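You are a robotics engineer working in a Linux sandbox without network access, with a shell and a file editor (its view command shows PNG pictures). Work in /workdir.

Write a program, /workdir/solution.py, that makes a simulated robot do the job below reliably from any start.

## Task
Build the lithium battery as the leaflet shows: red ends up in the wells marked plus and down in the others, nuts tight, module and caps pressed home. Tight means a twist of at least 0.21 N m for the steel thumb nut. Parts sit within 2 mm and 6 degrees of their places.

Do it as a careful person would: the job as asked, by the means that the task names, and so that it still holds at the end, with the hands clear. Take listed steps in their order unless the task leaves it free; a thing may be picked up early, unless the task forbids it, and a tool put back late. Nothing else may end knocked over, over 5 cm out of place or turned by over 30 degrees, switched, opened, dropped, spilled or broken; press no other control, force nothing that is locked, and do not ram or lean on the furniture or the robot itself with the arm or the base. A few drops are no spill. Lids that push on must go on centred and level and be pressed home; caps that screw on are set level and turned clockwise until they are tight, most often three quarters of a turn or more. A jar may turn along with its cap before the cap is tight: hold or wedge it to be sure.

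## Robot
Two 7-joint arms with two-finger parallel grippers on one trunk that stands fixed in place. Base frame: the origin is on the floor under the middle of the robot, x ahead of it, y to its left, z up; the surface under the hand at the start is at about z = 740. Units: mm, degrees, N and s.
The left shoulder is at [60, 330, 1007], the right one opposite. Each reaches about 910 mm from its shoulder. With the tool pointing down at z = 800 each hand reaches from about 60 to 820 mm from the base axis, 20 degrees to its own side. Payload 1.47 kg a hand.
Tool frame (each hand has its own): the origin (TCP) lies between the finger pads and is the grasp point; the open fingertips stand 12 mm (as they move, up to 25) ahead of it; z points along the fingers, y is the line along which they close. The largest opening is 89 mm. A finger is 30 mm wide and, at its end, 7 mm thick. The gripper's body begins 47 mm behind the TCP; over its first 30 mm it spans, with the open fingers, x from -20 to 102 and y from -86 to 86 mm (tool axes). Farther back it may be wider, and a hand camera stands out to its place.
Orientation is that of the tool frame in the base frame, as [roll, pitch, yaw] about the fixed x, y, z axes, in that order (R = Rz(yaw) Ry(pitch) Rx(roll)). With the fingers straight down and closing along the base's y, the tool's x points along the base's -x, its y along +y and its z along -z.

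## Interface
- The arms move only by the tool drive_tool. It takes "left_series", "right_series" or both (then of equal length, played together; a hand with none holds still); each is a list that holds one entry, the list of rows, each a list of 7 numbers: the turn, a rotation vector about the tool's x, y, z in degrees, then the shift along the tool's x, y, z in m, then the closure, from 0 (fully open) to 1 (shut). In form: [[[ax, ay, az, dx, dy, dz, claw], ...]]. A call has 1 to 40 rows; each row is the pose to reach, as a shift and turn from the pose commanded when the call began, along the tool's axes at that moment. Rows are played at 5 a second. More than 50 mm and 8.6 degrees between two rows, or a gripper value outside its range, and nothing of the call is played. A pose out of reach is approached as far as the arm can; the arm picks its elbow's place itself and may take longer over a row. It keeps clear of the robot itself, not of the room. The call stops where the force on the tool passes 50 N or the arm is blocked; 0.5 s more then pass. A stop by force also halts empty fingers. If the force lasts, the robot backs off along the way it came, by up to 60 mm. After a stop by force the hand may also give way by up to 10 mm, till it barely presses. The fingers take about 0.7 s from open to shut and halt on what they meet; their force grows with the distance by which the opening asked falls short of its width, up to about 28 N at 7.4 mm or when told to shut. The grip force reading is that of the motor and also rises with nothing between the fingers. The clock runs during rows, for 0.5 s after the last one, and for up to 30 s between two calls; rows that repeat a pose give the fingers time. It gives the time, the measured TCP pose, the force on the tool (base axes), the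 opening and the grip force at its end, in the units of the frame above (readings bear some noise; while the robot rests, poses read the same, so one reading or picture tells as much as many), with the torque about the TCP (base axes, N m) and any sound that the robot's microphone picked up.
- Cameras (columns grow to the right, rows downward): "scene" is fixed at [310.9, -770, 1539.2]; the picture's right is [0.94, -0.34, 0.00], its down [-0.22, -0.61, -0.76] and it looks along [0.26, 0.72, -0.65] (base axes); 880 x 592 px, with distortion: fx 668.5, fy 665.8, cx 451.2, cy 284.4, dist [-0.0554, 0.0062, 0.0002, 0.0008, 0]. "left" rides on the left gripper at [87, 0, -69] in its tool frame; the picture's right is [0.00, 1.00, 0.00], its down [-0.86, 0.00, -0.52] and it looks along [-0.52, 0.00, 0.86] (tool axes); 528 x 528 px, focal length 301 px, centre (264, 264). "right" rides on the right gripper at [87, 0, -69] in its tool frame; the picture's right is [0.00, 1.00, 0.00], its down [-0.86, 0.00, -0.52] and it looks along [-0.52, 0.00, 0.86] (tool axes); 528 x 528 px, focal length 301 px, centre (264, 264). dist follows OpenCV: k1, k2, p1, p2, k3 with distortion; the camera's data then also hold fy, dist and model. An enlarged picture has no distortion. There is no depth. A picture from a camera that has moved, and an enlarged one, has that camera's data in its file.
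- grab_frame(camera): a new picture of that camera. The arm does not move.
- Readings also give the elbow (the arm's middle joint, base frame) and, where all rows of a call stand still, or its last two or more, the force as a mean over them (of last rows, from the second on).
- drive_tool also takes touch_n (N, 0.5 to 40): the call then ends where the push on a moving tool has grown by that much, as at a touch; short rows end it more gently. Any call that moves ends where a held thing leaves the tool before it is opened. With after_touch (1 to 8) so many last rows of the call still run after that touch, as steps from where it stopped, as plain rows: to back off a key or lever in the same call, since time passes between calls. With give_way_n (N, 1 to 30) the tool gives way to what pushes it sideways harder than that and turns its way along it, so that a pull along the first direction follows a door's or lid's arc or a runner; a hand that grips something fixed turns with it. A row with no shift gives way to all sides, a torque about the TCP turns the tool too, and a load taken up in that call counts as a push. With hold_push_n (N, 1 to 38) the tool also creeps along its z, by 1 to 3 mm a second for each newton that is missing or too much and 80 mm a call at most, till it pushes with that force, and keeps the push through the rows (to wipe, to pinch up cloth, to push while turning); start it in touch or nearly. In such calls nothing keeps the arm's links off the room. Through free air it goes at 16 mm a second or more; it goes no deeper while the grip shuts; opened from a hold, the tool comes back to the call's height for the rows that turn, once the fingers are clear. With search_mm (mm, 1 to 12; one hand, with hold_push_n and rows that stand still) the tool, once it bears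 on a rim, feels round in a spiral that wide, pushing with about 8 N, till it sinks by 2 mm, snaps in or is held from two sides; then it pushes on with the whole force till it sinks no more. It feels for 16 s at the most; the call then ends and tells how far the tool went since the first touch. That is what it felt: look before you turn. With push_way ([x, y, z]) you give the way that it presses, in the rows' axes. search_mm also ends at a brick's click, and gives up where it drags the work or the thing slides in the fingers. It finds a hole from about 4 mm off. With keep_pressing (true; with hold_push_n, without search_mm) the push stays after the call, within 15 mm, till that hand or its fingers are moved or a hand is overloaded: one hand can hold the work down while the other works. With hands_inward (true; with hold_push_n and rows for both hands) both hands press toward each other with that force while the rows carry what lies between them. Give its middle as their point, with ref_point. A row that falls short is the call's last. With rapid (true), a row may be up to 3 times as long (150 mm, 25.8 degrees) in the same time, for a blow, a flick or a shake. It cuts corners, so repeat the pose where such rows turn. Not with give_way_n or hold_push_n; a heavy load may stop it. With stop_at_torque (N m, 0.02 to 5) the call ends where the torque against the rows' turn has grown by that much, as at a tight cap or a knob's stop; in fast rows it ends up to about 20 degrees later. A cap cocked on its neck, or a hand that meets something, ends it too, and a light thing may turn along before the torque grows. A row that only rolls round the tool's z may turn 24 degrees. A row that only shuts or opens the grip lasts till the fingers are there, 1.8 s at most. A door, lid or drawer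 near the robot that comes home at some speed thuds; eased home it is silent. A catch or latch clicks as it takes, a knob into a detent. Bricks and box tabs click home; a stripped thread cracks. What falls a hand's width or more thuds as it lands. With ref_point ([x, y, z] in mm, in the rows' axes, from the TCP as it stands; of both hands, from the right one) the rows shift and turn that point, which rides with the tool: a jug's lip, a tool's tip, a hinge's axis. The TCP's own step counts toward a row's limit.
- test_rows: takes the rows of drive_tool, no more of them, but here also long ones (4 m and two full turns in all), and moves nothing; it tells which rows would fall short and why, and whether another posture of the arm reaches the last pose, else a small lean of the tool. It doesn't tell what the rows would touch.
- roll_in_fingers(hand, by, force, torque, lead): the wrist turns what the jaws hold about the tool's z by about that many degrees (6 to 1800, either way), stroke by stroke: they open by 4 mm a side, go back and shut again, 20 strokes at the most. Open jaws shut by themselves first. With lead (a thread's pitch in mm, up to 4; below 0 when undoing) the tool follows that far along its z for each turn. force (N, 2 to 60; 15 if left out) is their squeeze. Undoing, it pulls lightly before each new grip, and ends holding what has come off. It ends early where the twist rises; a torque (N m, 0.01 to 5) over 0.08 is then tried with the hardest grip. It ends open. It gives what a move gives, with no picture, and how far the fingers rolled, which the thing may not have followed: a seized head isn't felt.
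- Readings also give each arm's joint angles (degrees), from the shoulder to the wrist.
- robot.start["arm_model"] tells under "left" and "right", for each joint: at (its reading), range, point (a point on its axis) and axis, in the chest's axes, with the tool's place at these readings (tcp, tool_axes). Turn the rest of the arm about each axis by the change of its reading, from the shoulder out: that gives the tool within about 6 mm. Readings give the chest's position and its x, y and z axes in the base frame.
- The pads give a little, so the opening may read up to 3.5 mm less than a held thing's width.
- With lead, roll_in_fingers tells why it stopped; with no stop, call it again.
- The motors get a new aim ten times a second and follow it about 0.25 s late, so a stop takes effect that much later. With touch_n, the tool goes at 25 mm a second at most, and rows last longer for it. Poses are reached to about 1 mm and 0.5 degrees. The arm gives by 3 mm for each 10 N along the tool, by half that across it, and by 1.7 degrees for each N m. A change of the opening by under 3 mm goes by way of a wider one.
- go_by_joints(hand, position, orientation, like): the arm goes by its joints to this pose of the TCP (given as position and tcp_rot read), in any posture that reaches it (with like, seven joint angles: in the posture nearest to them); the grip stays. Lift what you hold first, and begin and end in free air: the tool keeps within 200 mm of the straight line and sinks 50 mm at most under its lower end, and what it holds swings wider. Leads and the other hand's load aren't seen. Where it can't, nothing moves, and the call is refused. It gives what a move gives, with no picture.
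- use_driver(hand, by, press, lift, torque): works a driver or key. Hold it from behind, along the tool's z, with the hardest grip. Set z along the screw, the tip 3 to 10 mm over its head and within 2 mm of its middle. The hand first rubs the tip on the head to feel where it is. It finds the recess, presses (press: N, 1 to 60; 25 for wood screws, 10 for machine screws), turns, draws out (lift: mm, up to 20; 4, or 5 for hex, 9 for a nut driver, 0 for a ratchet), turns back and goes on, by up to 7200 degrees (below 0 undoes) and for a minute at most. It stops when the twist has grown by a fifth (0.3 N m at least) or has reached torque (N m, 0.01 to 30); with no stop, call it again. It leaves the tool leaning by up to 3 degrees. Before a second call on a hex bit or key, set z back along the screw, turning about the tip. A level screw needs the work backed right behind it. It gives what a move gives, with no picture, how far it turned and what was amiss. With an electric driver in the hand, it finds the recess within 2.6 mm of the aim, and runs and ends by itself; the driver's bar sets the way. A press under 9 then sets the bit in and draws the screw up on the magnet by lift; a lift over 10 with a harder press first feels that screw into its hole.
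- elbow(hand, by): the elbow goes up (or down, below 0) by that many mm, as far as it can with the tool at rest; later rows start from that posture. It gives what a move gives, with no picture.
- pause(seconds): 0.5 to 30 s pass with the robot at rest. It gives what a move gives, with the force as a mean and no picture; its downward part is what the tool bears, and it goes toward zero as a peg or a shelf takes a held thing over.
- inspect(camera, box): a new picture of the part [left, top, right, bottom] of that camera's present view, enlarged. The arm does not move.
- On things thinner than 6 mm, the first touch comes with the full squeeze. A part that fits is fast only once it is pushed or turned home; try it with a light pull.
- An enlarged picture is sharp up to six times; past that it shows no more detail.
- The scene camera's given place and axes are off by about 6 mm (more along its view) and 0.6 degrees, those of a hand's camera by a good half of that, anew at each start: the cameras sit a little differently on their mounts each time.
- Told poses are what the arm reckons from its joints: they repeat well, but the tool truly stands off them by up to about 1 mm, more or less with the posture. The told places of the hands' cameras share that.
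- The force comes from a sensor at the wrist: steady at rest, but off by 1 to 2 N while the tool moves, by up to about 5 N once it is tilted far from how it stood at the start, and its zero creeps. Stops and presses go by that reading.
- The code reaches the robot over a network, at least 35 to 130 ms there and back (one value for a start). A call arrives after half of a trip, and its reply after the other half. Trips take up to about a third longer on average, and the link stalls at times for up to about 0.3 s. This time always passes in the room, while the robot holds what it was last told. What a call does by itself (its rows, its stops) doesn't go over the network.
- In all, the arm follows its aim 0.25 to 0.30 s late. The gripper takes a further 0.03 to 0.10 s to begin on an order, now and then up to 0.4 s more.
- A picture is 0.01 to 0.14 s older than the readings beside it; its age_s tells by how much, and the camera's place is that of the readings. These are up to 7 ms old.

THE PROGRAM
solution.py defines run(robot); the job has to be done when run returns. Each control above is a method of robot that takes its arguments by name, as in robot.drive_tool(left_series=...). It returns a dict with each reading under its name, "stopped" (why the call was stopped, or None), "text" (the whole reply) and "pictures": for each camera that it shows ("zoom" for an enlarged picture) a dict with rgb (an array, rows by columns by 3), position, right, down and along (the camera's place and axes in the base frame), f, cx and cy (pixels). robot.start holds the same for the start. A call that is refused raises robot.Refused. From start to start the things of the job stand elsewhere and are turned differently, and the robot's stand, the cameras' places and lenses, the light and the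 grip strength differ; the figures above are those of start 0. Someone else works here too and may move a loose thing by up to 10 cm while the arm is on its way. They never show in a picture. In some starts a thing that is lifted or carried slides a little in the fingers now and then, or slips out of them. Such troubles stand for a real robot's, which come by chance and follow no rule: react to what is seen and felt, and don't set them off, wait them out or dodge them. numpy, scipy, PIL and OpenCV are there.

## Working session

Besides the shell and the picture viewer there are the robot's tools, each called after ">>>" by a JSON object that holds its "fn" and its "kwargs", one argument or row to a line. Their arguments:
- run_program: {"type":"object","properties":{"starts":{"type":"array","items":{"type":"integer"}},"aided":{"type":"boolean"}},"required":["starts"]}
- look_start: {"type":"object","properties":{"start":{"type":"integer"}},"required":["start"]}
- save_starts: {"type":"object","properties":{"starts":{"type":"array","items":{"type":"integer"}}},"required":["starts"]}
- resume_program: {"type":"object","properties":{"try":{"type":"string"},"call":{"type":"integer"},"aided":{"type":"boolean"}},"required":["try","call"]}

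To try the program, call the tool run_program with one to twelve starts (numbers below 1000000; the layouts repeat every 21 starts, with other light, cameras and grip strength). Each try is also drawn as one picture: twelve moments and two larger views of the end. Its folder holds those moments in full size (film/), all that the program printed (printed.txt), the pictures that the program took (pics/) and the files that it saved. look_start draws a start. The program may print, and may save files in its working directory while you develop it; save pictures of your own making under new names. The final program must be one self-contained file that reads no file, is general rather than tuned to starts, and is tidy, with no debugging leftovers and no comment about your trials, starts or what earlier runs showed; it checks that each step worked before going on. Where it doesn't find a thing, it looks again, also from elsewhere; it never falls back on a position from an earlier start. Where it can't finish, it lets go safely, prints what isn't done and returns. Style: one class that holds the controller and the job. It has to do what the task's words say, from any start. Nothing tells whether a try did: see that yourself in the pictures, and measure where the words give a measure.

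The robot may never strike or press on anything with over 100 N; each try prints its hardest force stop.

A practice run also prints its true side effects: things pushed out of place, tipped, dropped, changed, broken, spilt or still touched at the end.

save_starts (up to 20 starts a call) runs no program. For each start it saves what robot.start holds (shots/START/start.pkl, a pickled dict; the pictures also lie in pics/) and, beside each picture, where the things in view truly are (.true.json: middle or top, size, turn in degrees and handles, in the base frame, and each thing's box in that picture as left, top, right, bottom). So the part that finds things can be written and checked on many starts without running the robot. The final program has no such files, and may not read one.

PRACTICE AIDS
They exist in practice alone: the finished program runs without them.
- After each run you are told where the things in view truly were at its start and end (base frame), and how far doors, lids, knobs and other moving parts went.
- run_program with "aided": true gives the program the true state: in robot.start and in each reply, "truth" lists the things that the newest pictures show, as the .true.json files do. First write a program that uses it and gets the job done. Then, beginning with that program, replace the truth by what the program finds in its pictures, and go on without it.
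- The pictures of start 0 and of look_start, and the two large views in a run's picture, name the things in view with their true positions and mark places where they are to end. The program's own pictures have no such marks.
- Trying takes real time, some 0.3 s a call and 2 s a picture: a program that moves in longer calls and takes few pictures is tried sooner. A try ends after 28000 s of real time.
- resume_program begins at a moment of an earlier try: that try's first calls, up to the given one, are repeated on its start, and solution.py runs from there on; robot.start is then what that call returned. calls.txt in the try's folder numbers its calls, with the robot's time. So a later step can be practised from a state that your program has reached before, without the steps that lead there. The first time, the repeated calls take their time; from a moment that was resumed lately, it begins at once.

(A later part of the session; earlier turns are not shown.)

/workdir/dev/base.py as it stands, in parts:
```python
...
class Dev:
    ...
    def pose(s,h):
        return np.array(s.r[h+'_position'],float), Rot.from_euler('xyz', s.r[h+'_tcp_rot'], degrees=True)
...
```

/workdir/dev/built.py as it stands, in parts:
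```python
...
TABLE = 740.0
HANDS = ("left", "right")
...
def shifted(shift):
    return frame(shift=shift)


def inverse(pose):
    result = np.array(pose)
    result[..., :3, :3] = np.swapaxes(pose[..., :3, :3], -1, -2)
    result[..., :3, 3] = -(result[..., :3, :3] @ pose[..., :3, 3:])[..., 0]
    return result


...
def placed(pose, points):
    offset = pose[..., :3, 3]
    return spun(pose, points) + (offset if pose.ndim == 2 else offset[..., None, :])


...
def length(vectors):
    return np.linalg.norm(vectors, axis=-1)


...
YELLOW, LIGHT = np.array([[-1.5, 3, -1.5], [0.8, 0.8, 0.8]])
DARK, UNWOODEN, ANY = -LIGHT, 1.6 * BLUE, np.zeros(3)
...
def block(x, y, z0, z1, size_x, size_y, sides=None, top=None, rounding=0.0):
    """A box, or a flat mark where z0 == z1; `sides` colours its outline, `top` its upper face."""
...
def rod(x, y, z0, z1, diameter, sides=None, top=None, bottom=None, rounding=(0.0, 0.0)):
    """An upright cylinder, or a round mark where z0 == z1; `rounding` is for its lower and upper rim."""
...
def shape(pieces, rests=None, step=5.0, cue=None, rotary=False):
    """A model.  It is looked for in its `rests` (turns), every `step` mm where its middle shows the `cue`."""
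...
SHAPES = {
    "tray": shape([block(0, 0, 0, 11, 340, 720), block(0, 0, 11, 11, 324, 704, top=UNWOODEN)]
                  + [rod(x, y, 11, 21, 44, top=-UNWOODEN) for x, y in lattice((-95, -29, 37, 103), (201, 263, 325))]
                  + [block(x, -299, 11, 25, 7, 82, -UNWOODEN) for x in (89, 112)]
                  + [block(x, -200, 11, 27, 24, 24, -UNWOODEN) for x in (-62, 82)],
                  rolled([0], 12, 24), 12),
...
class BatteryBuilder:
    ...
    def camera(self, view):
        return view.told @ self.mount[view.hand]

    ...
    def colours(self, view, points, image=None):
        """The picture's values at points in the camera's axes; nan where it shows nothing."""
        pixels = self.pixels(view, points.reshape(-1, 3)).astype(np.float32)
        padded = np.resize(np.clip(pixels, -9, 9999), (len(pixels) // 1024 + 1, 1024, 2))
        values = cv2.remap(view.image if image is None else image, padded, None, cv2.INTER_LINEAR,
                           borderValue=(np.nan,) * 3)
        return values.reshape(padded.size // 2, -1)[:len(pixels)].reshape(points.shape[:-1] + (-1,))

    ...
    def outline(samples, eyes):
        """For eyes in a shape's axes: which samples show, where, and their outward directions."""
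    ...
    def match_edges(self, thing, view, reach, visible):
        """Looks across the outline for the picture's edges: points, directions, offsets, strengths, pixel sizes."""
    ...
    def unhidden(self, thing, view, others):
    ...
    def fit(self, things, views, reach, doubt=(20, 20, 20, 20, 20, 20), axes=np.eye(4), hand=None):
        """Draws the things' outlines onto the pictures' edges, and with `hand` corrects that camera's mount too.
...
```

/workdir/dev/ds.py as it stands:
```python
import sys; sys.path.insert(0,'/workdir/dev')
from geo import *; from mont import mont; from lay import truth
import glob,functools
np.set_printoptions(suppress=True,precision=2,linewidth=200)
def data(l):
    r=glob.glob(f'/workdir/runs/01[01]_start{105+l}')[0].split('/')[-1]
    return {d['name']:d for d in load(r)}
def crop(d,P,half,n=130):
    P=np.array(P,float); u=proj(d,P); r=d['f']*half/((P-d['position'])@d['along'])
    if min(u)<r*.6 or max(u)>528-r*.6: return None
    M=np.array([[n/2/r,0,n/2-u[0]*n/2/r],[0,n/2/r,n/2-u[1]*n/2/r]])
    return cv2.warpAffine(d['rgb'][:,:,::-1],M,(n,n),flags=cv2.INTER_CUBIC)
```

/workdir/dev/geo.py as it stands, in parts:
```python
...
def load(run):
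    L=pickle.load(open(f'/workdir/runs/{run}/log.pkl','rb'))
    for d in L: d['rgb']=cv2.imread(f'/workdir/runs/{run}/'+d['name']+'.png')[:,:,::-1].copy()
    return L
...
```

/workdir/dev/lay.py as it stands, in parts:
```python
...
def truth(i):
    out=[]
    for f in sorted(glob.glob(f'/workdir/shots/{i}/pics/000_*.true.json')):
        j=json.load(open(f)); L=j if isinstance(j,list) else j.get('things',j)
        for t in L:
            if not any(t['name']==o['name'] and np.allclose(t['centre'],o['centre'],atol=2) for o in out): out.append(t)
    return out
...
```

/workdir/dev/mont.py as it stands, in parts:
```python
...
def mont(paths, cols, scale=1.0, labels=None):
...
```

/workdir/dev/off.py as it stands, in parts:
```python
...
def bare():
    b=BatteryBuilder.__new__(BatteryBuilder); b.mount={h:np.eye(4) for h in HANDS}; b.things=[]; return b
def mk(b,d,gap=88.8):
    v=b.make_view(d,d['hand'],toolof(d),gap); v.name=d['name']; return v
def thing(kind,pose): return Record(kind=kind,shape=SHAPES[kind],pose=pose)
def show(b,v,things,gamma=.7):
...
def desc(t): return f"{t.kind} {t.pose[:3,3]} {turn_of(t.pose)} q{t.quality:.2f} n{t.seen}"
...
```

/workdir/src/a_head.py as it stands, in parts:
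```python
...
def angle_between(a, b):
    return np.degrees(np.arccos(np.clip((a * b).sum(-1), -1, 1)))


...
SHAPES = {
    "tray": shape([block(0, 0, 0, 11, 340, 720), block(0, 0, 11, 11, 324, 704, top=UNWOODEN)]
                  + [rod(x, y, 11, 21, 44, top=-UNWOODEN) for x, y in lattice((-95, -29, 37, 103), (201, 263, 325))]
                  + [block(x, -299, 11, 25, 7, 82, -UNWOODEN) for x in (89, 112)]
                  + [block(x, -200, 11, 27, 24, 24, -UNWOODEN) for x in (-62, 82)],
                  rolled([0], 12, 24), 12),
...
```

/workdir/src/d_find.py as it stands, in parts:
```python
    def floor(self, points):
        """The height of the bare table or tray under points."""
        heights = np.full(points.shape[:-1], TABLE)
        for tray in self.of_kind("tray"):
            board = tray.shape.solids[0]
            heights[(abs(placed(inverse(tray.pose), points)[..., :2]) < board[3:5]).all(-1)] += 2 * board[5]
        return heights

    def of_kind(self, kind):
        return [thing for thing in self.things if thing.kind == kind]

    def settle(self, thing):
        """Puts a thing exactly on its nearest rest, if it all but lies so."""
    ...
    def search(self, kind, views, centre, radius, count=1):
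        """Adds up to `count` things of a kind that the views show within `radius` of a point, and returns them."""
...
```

View /workdir/view/a.png

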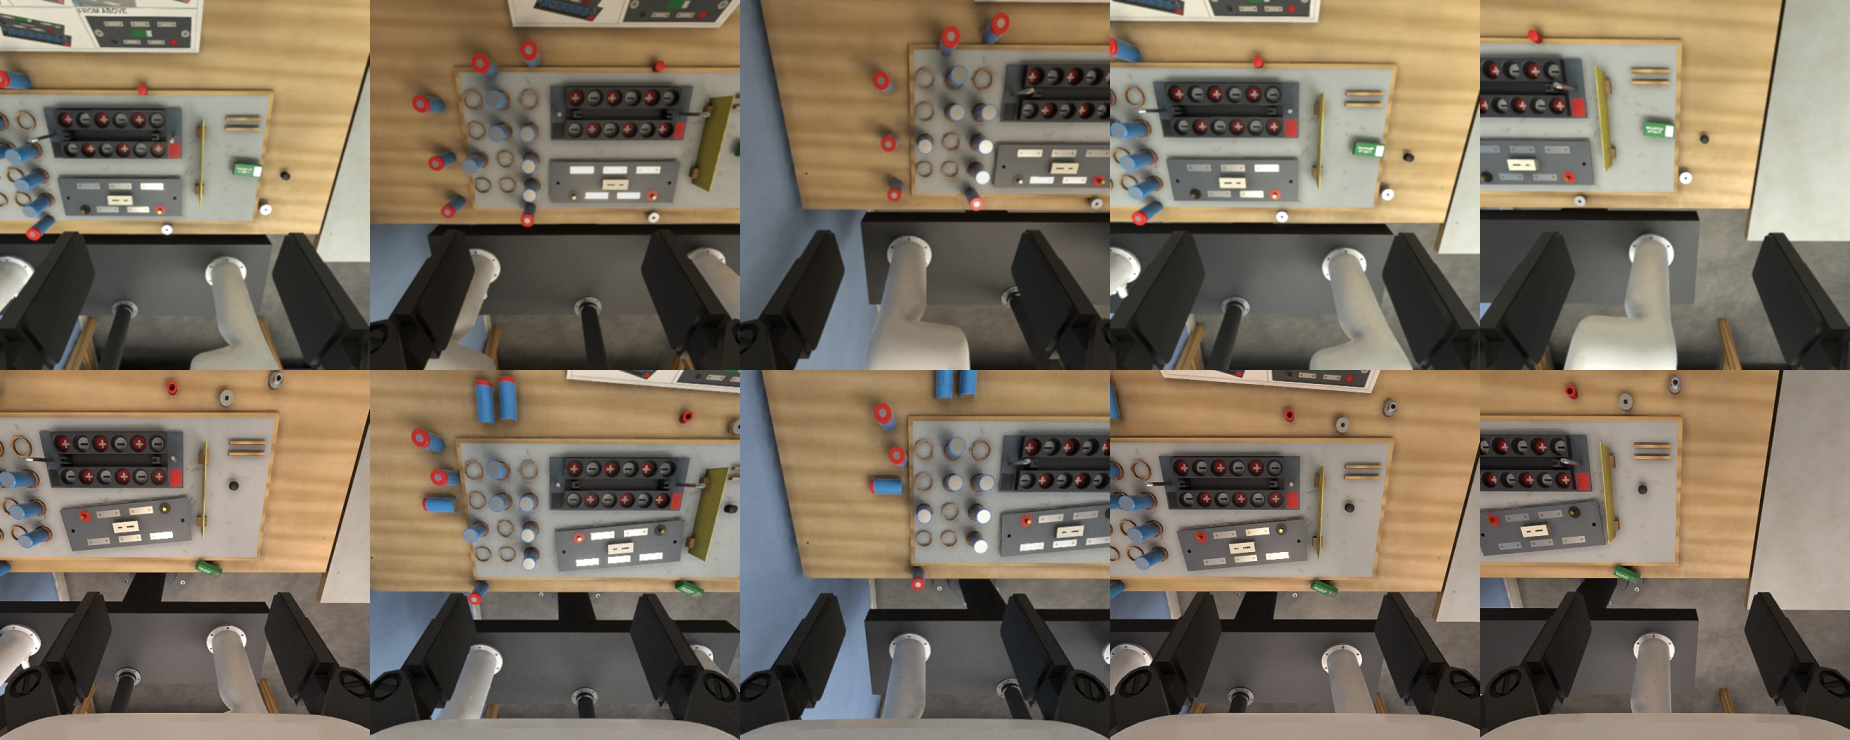

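```bash
cd /workdir && python3 - <<'E'
s=open('src/d_find.py').read()
s=s.replace('''        heights = np.full(points.shape[:-1], TABLE)
        for tray in self.of_kind("tray"):
            board = tray.shape.solids[0]
            heights[(abs(placed(inverse(tray.pose), points)[..., :2]) < board[3:5]).all(-1)] += 2 * board[5]
        return heights
''','''        board, on_tray = SHAPES["tray"].solids[0], np.ones(points.shape[:-1], bool)
        for tray in self.of_kind("tray"):
            on_tray = (abs(placed(inverse(tray.pose), points)[..., :2]) < board[3:5]).all(-1)
        return TABLE + 2 * board[5] * on_tray
''')
open('src/d_find.py','w').write(s)
E
cat > dev/t3.py <<'E'
from off import *
import pickle
def station(l,verbose=True):
    D=data(l); b=bare(); t0=time.time()
    V0=[mk(b,D['R_first'])]
    H,=b.search('holder',V0,(590,-10),170)
    L,=b.search('lid',V0,placed(H.pose,-160*X)[:2],160); t1=time.time()
    q=H.quality,L.quality
    for h in HANDS[::-1]:
        V=[mk(b,D[f'{h}_cal{k}']) for k in range(4)]+[mk(b,D[f'{h}_holder'])]
        for t in (H,L): b.settle(t)
        b.fit([H,L],V,8,doubt=(9,9,.1,.1,.1,5),hand=h)
    V=[mk(b,D[n]) for n in ('R_first','left_zone0_full','right_zone0_full','left_zone1_full')]
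    T=b.search('tray',V,placed(H.pose,-75*X)[:2],100); t2=time.time()
    F=b.search('leaflet',V,placed(H.pose,185*X)[:2],(80,350))
    if verbose: print(l,np.array(q),'%.1f %.1f'%(t1-t0,t2-t1),H.pose[:2,3],[desc(t) for t in T+F])
    return D,b,V
if __name__=='__main__':
    ims=[]
    for l in range(21):
        D,b,V=station(l); pickle.dump((b.mount,[(t.kind,t.pose) for t in b.things]),open(f'/workdir/dev/st{l}.pkl','wb'))
        if l in (7,16): ims+=[show(b,mk(b,D[n]),b.things[2:]) for n in ('left_zone0','right_zone0_1','right_zone0_3')]
    cv2.imwrite('/workdir/view/a.png',mont(ims,3))
E
python3 dev/t3.py
```

```text
0 [0.96 0.93] 2.2 0.9 [583.69 -38.58] ['tray [509.51 -39.22 739.8 ] [-0.44 -0.05  0.11] q0.69 n1547', 'leaflet [ 777.45 -123.27  741.  ] [ 0.79 29.99 -2.94] q0.67 n52']
1 [0.94 0.94] 2.2 0.8 [584.27 -39.66] ['tray [510.24 -40.13 739.85] [-0.28 -0.26  0.03] q0.72 n1520', 'leaflet [758.03 -64.77 741.  ] [ 1.79 29.96 -6.64] q0.86 n72']
2 [0.96 0.98] 2.2 0.8 [532.86 -88.87] ['tray [459.07 -89.32 739.81] [-0.51  0.01  0.08] q0.71 n1648', 'leaflet [701.09   8.38 741.  ] [ 1.38 29.97 -5.14] q0.77 n98']
3 [0.96 0.98] 2.1 0.8 [483.31 -39.11] ['tray [409.49 -39.57 739.82] [-0.53 -0.08  0.07] q0.72 n1581', 'leaflet [ 677.19 -124.05  741.01] [ 0.29 29.99 -1.01] q0.82 n90']
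4 [0.91 0.93] 2.1 0.8 [634.61 -40.09] ['tray [559.44 -40.6  739.82] [-0.53 -0.13  0.  ] q0.72 n1500', 'leaflet [826.75 -50.51 741.  ] [ 0.11 30.   -0.38] q0.93 n54']
5 [0.91 0.86] 2.2 0.8 [584.35 -40.42] ['tray [510.06 -40.85 739.85] [-0.39 -0.21 -0.02] q0.74 n1543', 'leaflet [779.98 -36.43 741.  ] [-0.15 30.    0.55] q0.84 n55']
6 [0.96 0.93] 2.2 0.9 [536.21 -87.87] ['tray [460.66 -89.26 739.75] [-0.67 -0.16  0.  ] q0.74 n1642', 'leaflet [721.77 -35.93 741.  ] [-0.42 30.    1.64] q0.90 n81']
7 [0.88 0.9 ] 2.2 0.8 [686.53 -88.72] ['tray [610.63 -89.73 739.78] [-0.64 -0.13 -0.07] q0.71 n1565', 'leaflet [874.17  -6.96 741.  ] [ 0.77 29.99 -2.85] q0.96 n55']
8 [0.94 0.95] 2.2 0.8 [485.07 -39.25] ['tray [409.99 -39.71 739.79] [-0.62 -0.07 -0.1 ] q0.75 n1578', 'leaflet [679.58 -39.55 741.01] [ 0.86 29.99 -3.32] q0.91 n88']
9 [0.94 0.94] 2.1 0.8 [584.16 -39.41] ['tray [509.3  -38.68 739.82] [-0.28 -0.17 -0.01] q0.73 n1531', 'leaflet [ 734.75 -128.53  741.  ] [-0.63 30.    2.38] q0.86 n104']
10 [0.95 0.91] 2.1 0.8 [585.03 -87.85] ['tray [508.78 -88.47 739.77] [-0.56 -0.08  0.06] q0.74 n1669', 'leaflet [749.35 -61.31 741.  ] [-0.56 29.99  2.  ] q0.90 n104']
11 [0.95 0.96] 2.0 0.8 [584.51 -40.38] ['tray [509.33 -41.27 739.86] [-0.4  -0.19  0.06] q0.73 n1530', 'leaflet [775.32   0.91 741.  ] [-0.57 30.    2.13] q0.96 n51']
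12 [0.92 0.92] 2.1 0.8 [583.56 -38.48] ['tray [508.69 -38.23 739.8 ] [-0.44 -0.05  0.05] q0.71 n1529', 'leaflet [756.04  37.1  741.  ] [ 0.62 29.99 -2.45] q0.97 n94']
13 [0.92 0.94] 2.0 0.8 [686.55  13.2 ] ['tray [610.26  12.57 739.79] [-0.53 -0.09 -0.16] q0.68 n1380', 'leaflet [889.39  46.19 741.  ] [ 0.33 30.   -1.18] q0.53 n51']
14 [0.94 0.94] 2.2 0.8 [484.95 -39.98] ['tray [410.55 -40.42 739.84] [-0.42 -0.22  0.02] q0.72 n1575', 'leaflet [669.09 -31.78 741.  ] [-0.33 30.    1.22] q0.92 n88']
15 [0.91 0.93] 2.0 0.8 [683.64  12.03] ['tray [609.72  11.75 739.84] [-0.33 -0.12  0.02] q0.68 n1411', 'leaflet [862.14 -69.48 741.  ] [-0.19 30.    0.73] q0.80 n60']
16 [0.75 0.76] 2.2 0.8 [484.69 -37.84] ['tray [410.6  -38.45 739.78] [-0.66 -0.08  0.03] q0.70 n1521', 'leaflet [656.16 -24.94 741.  ] [ 0.02 30.   -0.21] q0.94 n99']
17 [0.93 0.92] 2.1 0.8 [686.5  -39.03] ['tray [610.32 -39.87 739.8 ] [-0.49 -0.07 -0.1 ] q0.65 n1445', 'leaflet [864.01 -27.65 741.  ] [ 2.05 29.95 -7.63] q0.97 n60']
18 [0.91 0.9 ] 2.1 0.8 [585.35  12.22] ['tray [509.96  10.1  739.81] [-0.76 -0.03 -0.09] q0.69 n1436', 'leaflet [784.35 114.66 741.  ] [-0.14 30.    0.5 ] q0.94 n51']
19 [0.93 0.92] 2.2 0.9 [633.53 -37.61] ['tray [558.68 -37.8  739.82] [-0.42 -0.03  0.14] q0.72 n1464', 'leaflet [823.24   6.5  741.  ] [-0.62 30.    2.33] q0.96 n52']
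20 [0.92 0.93] 2.2 0.8 [634.81  61.71] ['tray [560.19  61.49 739.84] [-0.51 -0.1   0.04] q0.73 n1357', 'leaflet [828.59 109.5  741.  ] [ 0.09 30.   -0.34] q0.92 n53']
```

View /workdir/view/a.png

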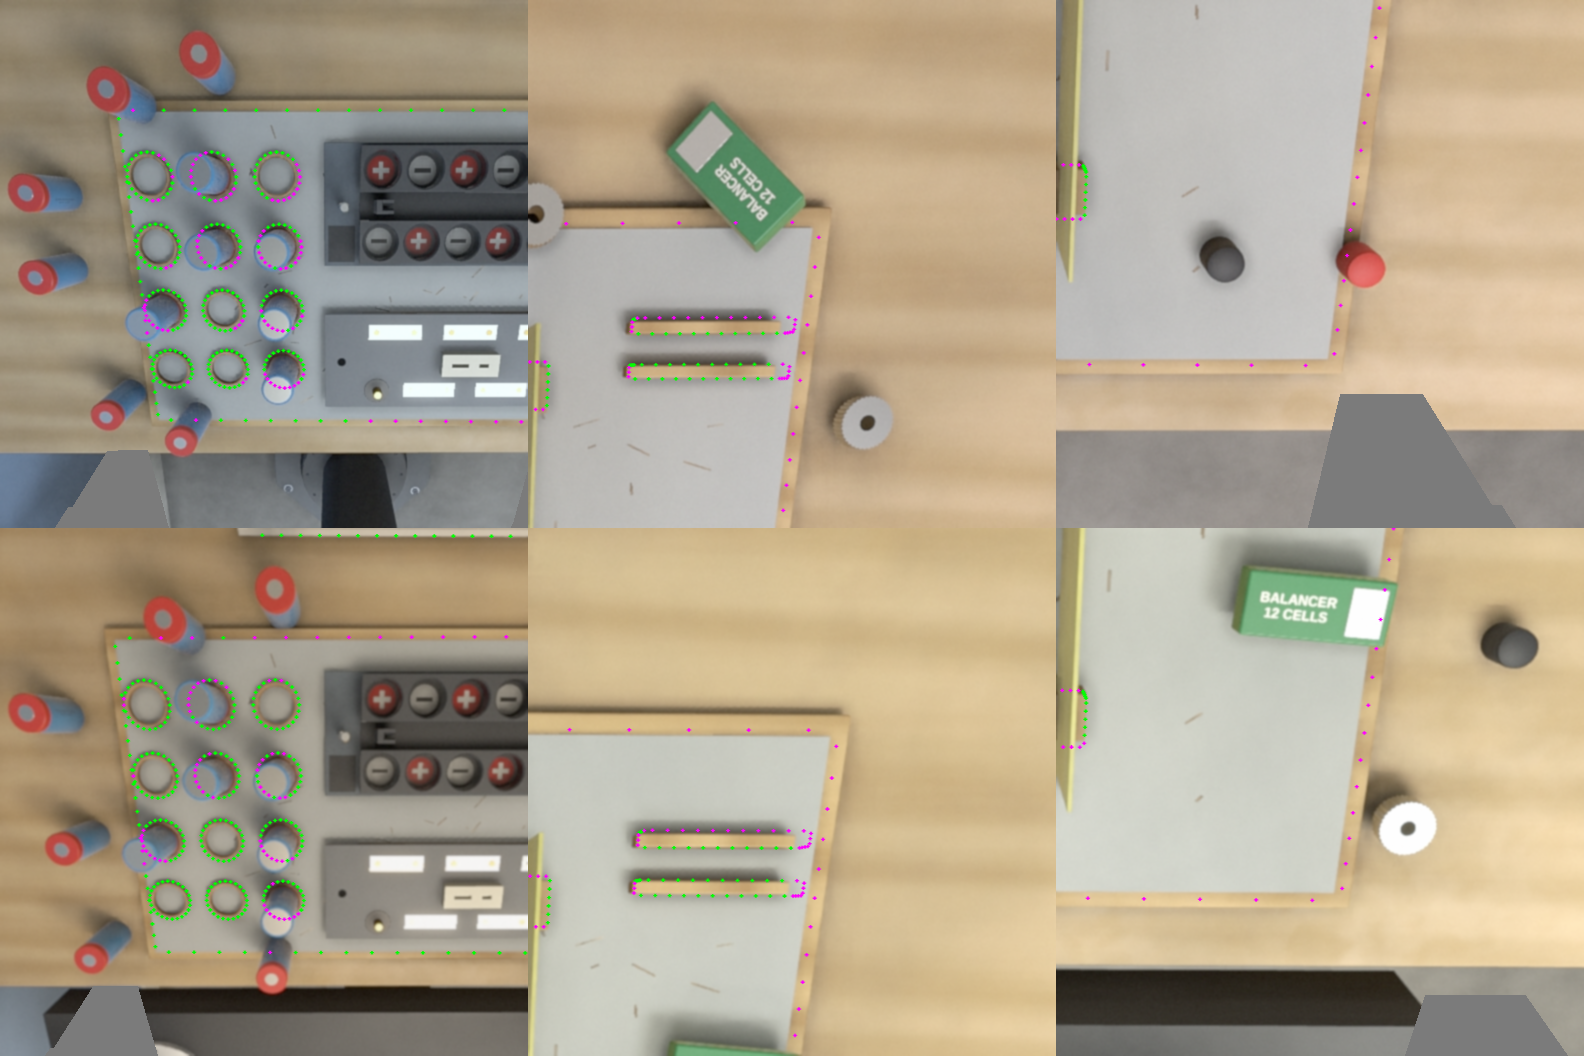

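```bash
cd /workdir && cat > dev/tune.py <<'E'
from off import *
import pickle
def restore(l):
    b=bare(); b.mount,T=pickle.load(open(f'/workdir/dev/st{l}.pkl','rb')); b.things=[thing(*t) for t in T]; return b
def tune(fn,p,cases,reaches=(6,4,3,2,1.5,1,.8,.8),refit=None):
    """cases: (b,pose,views); fn(p)->pieces"""
    p=np.array(p,float); cases=[list(c) for c in cases]
    def sh(p):
        P=fn(p); return shape(P+[block(0,0,-500,-499,1,1)],rests=np.eye(4)[None])
    for reach in reaches:
        S=[sh(p)]+[sh(p+1e-3*e) for e in np.eye(len(p))]; A=[];B=[];W=[]
        for c in cases:
            b,pose,V=c; t=Record(shape=S[0],pose=pose,kind='')
            if refit is not None: b.fit([t],V,max(reach/2,1),refit); c[1]=pose=t.pose
            for v in V:
                m=b.unhidden(t,v,b.things)
                if not m.any(): continue
                eye=placed(inverse(pose),b.camera(v)[:3,3]); O=[b.outline(s.samples,eye) for s in S]
                P,out,off,st,px=b.match_edges(t,v,reach,m)
                idx=np.array([length(placed(pose,O[0][1])-q).argmin() for q in P],int)
                A.append(np.array([((o[1]-O[0][1])*O[0][2]).sum(1)[idx]*1e3 for o in O[1:]]).T);B.append(off);W.append(st)
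        A=np.vstack(A);B=np.concatenate(B);W=np.concatenate(W); d=np.zeros(len(p))
        for _ in range(6):
            w=W/(max(.3,reach/5)**2+(B-A@d)**2); d=np.linalg.solve(A.T*w@A+.05*np.eye(len(p)),A.T@(w*B))
        p+=d
    print(p,'median|r| %.2f'%np.median(abs(B-A@d)),'n',len(B),'strength %.2f'%W.mean()); return p
E
cat > dev/t4.py <<'E'
from tune import *
cases=[]
for l in (1,3,7,16,9,12):
    b=restore(l); D=data(l); H=b.things[0]; b.things=b.things[:2]
    P=H.pose@shifted([-75,0,-11]); cases.append((b,P,[mk(b,d) for d in D.values()]))
tune(lambda p:[block(p[0],p[1],p[2],p[2],p[3],p[4],top=UNWOODEN)],[0,0,11,324,704],cases)
tune(lambda p:[rod(p[0]+66*i,p[1]+62*j,p[2],p[2],p[3],top=-UNWOODEN) for i in range(4) for j in range(3)],[-95,201,19,44],cases)
tune(lambda p:[block(x,p[2],11,p[3],p[4],p[5],-UNWOODEN) for x in p[:2]],[89,112,-297,22,7,76],cases)
tune(lambda p:[block(x,p[2],11,p[3],p[4],p[5],-UNWOODEN) for x in p[:2]],[-62,82,-200,27,24,24],cases)
tune(lambda p:[block(p[0],p[1],11,p[2],p[3],2,YELLOW)],[10,-200,77,200],cases)
E
python3 dev/t4.py
```

```text
[  0.22   0.53  10.87 320.14 699.03] median|r| 0.60 n 4031 strength 0.96
[-95.08 200.81  16.6   42.34] median|r| 0.74 n 11707 strength 0.82/workdir/dev/built.py:98: RuntimeWarning: invalid value encountered in sqrt
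  count = int(np.clip(np.sqrt(extent) * 1.3, 2, 24))
Traceback (most recent call last):
  File "/workdir/dev/t4.py", line 8, in <module>
    tune(lambda p:[block(x,p[2],11,p[3],p[4],p[5],-UNWOODEN) for x in p[:2]],[89,112,-297,22,7,76],cases)
    ~~~~^^^^^^^^^^^^^^^^^^^^^^^^^^^^^^^^^^^^^^^^^^^^^^^^^^^^^^^^^^^^^^^^^^^^^^^^^^^^^^^^^^^^^^^^^^^^^^^^^
  File "/workdir/dev/tune.py", line 11, in tune
    S=[sh(p)]+[sh(p+1e-3*e) for e in np.eye(len(p))]; A=[];B=[];W=[]
       ~~^^^
  File "/workdir/dev/tune.py", line 9, in sh
    P=fn(p); return shape(P+[block(0,0,-500,-499,1,1)],rests=np.eye(4)[None])
  File "/workdir/dev/t4.py", line 8, in <lambda>
    tune(lambda p:[block(x,p[2],11,p[3],p[4],p[5],-UNWOODEN) for x in p[:2]],[89,112,-297,22,7,76],cases)
                   ~~~~~^^^^^^^^^^^^^^^^^^^^^^^^^^^^^^^^^^^^
  File "/workdir/dev/built.py", line 110, in block
    points = centre + core * (normal + outward) + np.outer(spread(2 * core[k]), np.eye(3)[k])
                                                           ~~~~~~^^^^^^^^^^^^^
  File "/workdir/dev/built.py", line 98, in spread
    count = int(np.clip(np.sqrt(extent) * 1.3, 2, 24))
ValueError: cannot convert float NaN to integer
```

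```bash
cd /workdir && cat > dev/t4.py <<'E'
from tune import *
def grid(b,v,P,x0,x1,y0,y1,z,s=4):
    X_,Y_=np.meshgrid(np.arange(x1,x0,-1/s),np.arange(y1,y0,-1/s),indexing='ij')
    pts=placed(inverse(b.camera(v))@P,np.stack([X_,Y_,0*X_+z],-1).reshape(-1,3))
    im=np.nan_to_num(b.colours(v,pts)-10).reshape(X_.shape+(3,)).clip(0,255).astype('B')[:,:,::-1].copy()
    for x in range(int(np.ceil(x0/10))*10,x1,10): cv2.line(im,(0,int((x1-x)*s)),(8,int((x1-x)*s)),(0,0,255)); cv2.putText(im,str(x),(10,int((x1-x)*s)+4),0,.35,(0,0,255))
    for y in range(int(np.ceil(y0/10))*10,y1,10): cv2.line(im,(int((y1-y)*s),0),(int((y1-y)*s),8),(0,0,255)); cv2.putText(im,str(y),(int((y1-y)*s)-14,20),0,.35,(0,0,255))
    return im
if __name__=='__main__':
    b=restore(7); D=data(7); H=b.things[0]; P=H.pose@shifted([-75,0,-11]); ims=[]
    for n in ('right_zone0_1','right_zone1_1','right_zone1_full'): ims.append(grid(b,mk(b,D[n]),P,55,135,-350,-175,22,3.5))
    for n in ('right_zone0_0','right_zone1_0','right_cal2'): ims.append(grid(b,mk(b,D[n]),P,*((55,135) if 'zone' in n else (-100,-20)),-290,-115,27,3.5))
    cv2.imwrite('/workdir/view/a.png',mont(ims,3))
E
python3 dev/t4.py
```

```text
(no output)
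```

View /workdir/view/a.png

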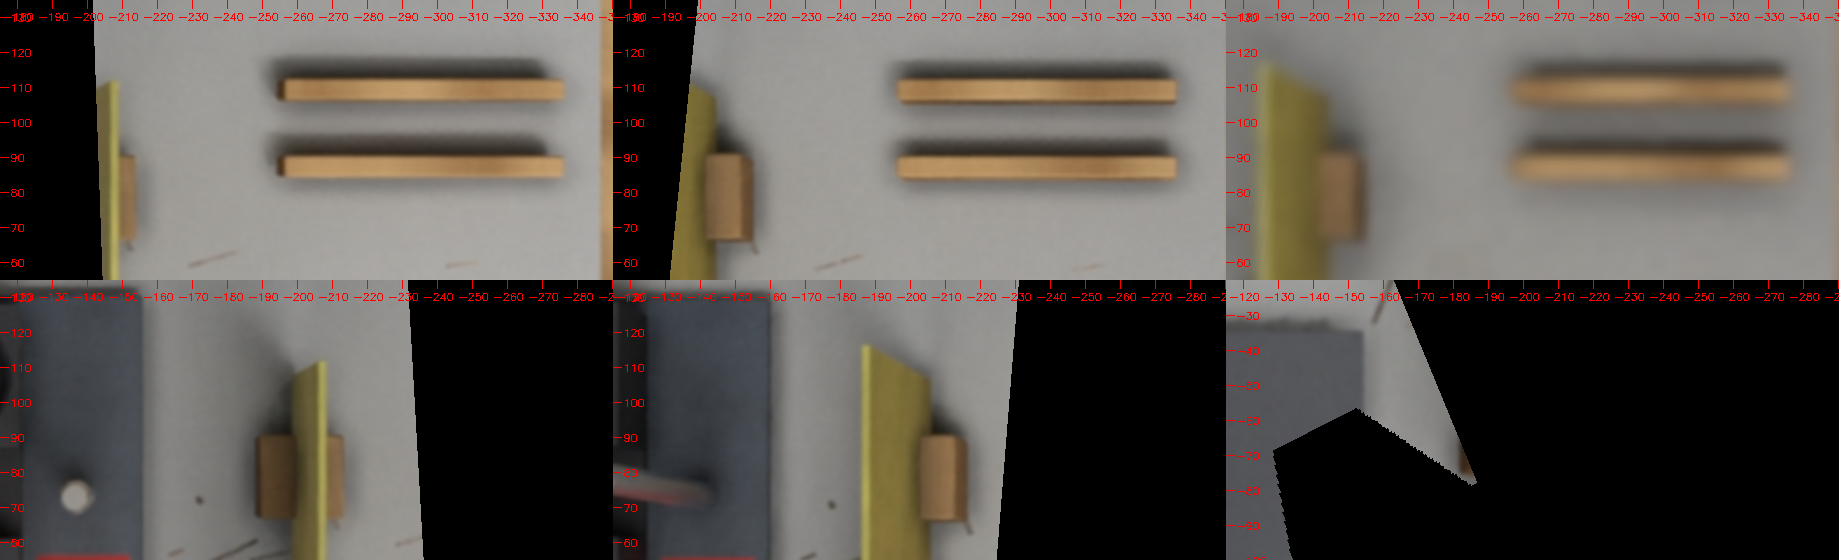

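```bash
cd /workdir && python3 - <<'E'
s=open('src/a_head.py').read()
s=s.replace("block(0, 0, 11, 11, 324, 704, top=UNWOODEN)","block(0, 0, 11, 11, 320, 700, top=UNWOODEN)")
s=s.replace("rod(x, y, 11, 21, 44, top=-UNWOODEN)","rod(x, y, 11, 17, 42.3, top=-UNWOODEN)")
s=s.replace("[block(x, -299, 11, 25, 7, 82, -UNWOODEN) for x in (89, 112)]","[block(x, -296, 11, 23, 6, 80, top=-UNWOODEN) for x in (88, 110)]")
s=s.replace("[block(x, -200, 11, 27, 24, 24, -UNWOODEN) for x in (-62, 82)]","[block(x, -200, 11, 33, 24, 24) for x in (-60, 80)]")
open('src/a_head.py','w').write(s)
E
python3 dev/t3.py | cut -c1-130 | head -8
cat > dev/t5.py <<'E'
from tune import *
def nice(t):
    P=t.pose; return f"{t.kind} ({P[0,3]:.0f},{P[1,3]:.0f},{P[2,3]-740:.0f}) t{angle_between(P[:3,2],Z):.0f} q{t.quality:.2f} m{t.merit:.0f}"
def survey(l):
    b=restore(l); D=data(l); T=b.of_kind('tray')[0]; out=[]
    VL=[mk(b,D[n]) for n in D if n.startswith('left_zone') and 'full' not in n]+[mk(b,D['left_zone0_full'])]
    VR=[mk(b,D[n]) for n in D if n.startswith('right_zone') and 'full' not in n]
    tm=[]
    for kind,V,c,r,n in (('divider',VR,(10,-200),110,1),('cell',VL+VR,(20,200),(290,330),12),('module',VR,(20,-200),(290,330),1),('red cap',VR,(20,-200),(290,330),1),('black cap',VR,(20,-200),(290,330),1),('nut',VR,(20,-200),(290,330),2)):
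        t0=time.time(); F=b.search(kind,V,placed(T.pose,np.r_[c,0.])[:2],r,n); tm.append(time.time()-t0)
        tr=[t for t in truth(l) if kind in t['name'].split()[-1]]
        if kind=='cell':
            bad=[]
            for t in tr:
                e=[length(f.pose[:3,3]-t['centre'])+abs(angle_between(f.pose[:3,2],Z)-t['tilt'])/5 for f in F]
                if min(e)>3: bad.append((t['centre'],t['tilt'],nice(F[int(np.argmin(e))])))
            out.append(f"cells {len(F)} minq {min(f.quality for f in F):.2f} {bad or ''}")
        else:
            for f in F: out.append(nice(f)+(' e%.1f/%.0f'%min((length(f.pose[:3,3]-t['centre']),t['tilt']) for t in tr) if tr else ''))
            if len(F)<n: out.append('MISSING '+kind)
    print(l,np.array(tm).round(0),' | '.join(out),flush=True)
    pickle.dump([(t.kind,t.pose) for t in b.things],open(f'/workdir/dev/sv{l}.pkl','wb'))
    return b,D
if __name__=='__main__':
    for l in map(int,sys.argv[1:]): survey(l)
E
export OMP_NUM_THREADS=1 OPENBLAS_NUM_THREADS=1; (python3 dev/t5.py 0 1 2 3 4 5 6 7 8 9 10 > /tmp/a.txt 2>&1 &  sleep 1; python3 dev/t5.py 11 12 13 14 15 16 17 18 19 20 > /tmp/b.txt 2>&1; wait); cat /tmp/a.txt /tmp/b.txt
```

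```text
0 [0.96 0.93] 2.4 1.1 [583.69 -38.58] ['tray [509.82 -38.86 739.98] [-0.03  0.11  0.23] q0.79 n1321', 'leaflet [ 777.45 -123.27  7
1 [0.94 0.94] 2.5 1.1 [584.27 -39.66] ['tray [510.35 -39.99 740.  ] [0.24 0.09 0.11] q0.80 n1287', 'leaflet [758.03 -64.77 741.  ]
2 [0.96 0.98] 2.6 1.1 [532.86 -88.87] ['tray [459.46 -89.05 739.92] [0.09 0.23 0.2 ] q0.78 n1418', 'leaflet [701.09   8.38 741.  ]
3 [0.96 0.98] 2.6 1.0 [483.31 -39.11] ['tray [409.8  -39.35 739.91] [-0.    0.22  0.22] q0.80 n1347', 'leaflet [ 677.19 -124.05  7
4 [0.91 0.93] 2.4 1.0 [634.61 -40.09] ['tray [559.79 -40.26 739.94] [0.11 0.1  0.08] q0.80 n1262', 'leaflet [826.75 -50.51 741.  ]
5 [0.91 0.86] 2.4 1.0 [584.35 -40.42] ['tray [510.25 -40.6  739.98] [0.15 0.1  0.06] q0.81 n1312', 'leaflet [779.98 -36.43 741.  ]
6 [0.96 0.93] 2.3 1.0 [536.21 -87.87] ['tray [460.97 -88.55 740.01] [-0.33  0.13  0.09] q0.81 n1406', 'leaflet [721.77 -35.93 741.
7 [0.88 0.9 ] 2.4 1.1 [686.53 -88.72] ['tray [611.25 -89.11 739.99] [-0.12  0.02  0.04] q0.79 n1324', 'leaflet [874.17  -6.96 741.
Traceback (most recent call last):
  File "/workdir/dev/t5.py", line 25, in <module>
    for l in map(int,sys.argv[1:]): survey(l)
                                    ~~~~~~^^^
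  File "/workdir/dev/t5.py", line 10, in survey
    t0=time.time(); F=b.search(kind,V,placed(T.pose,np.r_[c,0.])[:2],r,n); tm.append(time.time()-t0)
                      ~~~~~~~~^^^^^^^^^^^^^^^^^^^^^^^^^^^^^^^^^^^^^^^^^^^
  File "/workdir/dev/built.py", line 490, in search
    cue = self.stands_out(model, spots + max(heights.mean(), 20) * Z, views)
  File "/workdir/dev/built.py", line 476, in stands_out
    values = np.log(self.colours(view, points[inside, None] + spun(inverse(self.camera(view)), probes)))
                    ~~~~~~~~~~~~^^^^^^^^^^^^^^^^^^^^^^^^^^^^^^^^^^^^^^^^^^^^^^^^^^^^^^^^^^^^^^^^^^^^^^^
  File "/workdir/dev/built.py", line 322, in colours
    return values.reshape(padded.size // 2, -1)[:len(pixels)].reshape(points.shape[:-1] + (-1,))
           ~~~~~~~~~~~~~~~~~~~~~~~~~~~~~~~~~~~~~~~~~~~~~~~~~~~~~~~~~~^^^^^^^^^^^^^^^^^^^^^^^^^^^
ValueError: cannot reshape array of size 0 into shape (0,13,newaxis)
Traceback (most recent call last):
  File "/workdir/dev/t5.py", line 25, in <module>
    for l in map(int,sys.argv[1:]): survey(l)
                                    ~~~~~~^^^
  File "/workdir/dev/t5.py", line 10, in survey
    t0=time.time(); F=b.search(kind,V,placed(T.pose,np.r_[c,0.])[:2],r,n); tm.append(time.time()-t0)
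                      ~~~~~~~~^^^^^^^^^^^^^^^^^^^^^^^^^^^^^^^^^^^^^^^^^^^
  File "/workdir/dev/built.py", line 490, in search
    cue = self.stands_out(model, spots + max(heights.mean(), 20) * Z, views)
  File "/workdir/dev/built.py", line 476, in stands_out
    values = np.log(self.colours(view, points[inside, None] + spun(inverse(self.camera(view)), probes)))
                    ~~~~~~~~~~~~^^^^^^^^^^^^^^^^^^^^^^^^^^^^^^^^^^^^^^^^^^^^^^^^^^^^^^^^^^^^^^^^^^^^^^^
  File "/workdir/dev/built.py", line 322, in colours
    return values.reshape(padded.size // 2, -1)[:len(pixels)].reshape(points.shape[:-1] + (-1,))
           ~~~~~~~~~~~~~~~~~~~~~~~~~~~~~~~~~~~~~~~~~~~~~~~~~~~~~~~~~~^^^^^^^^^^^^^^^^^^^^^^^^^^^
ValueError: cannot reshape array of size 0 into shape (0,13,newaxis)
```

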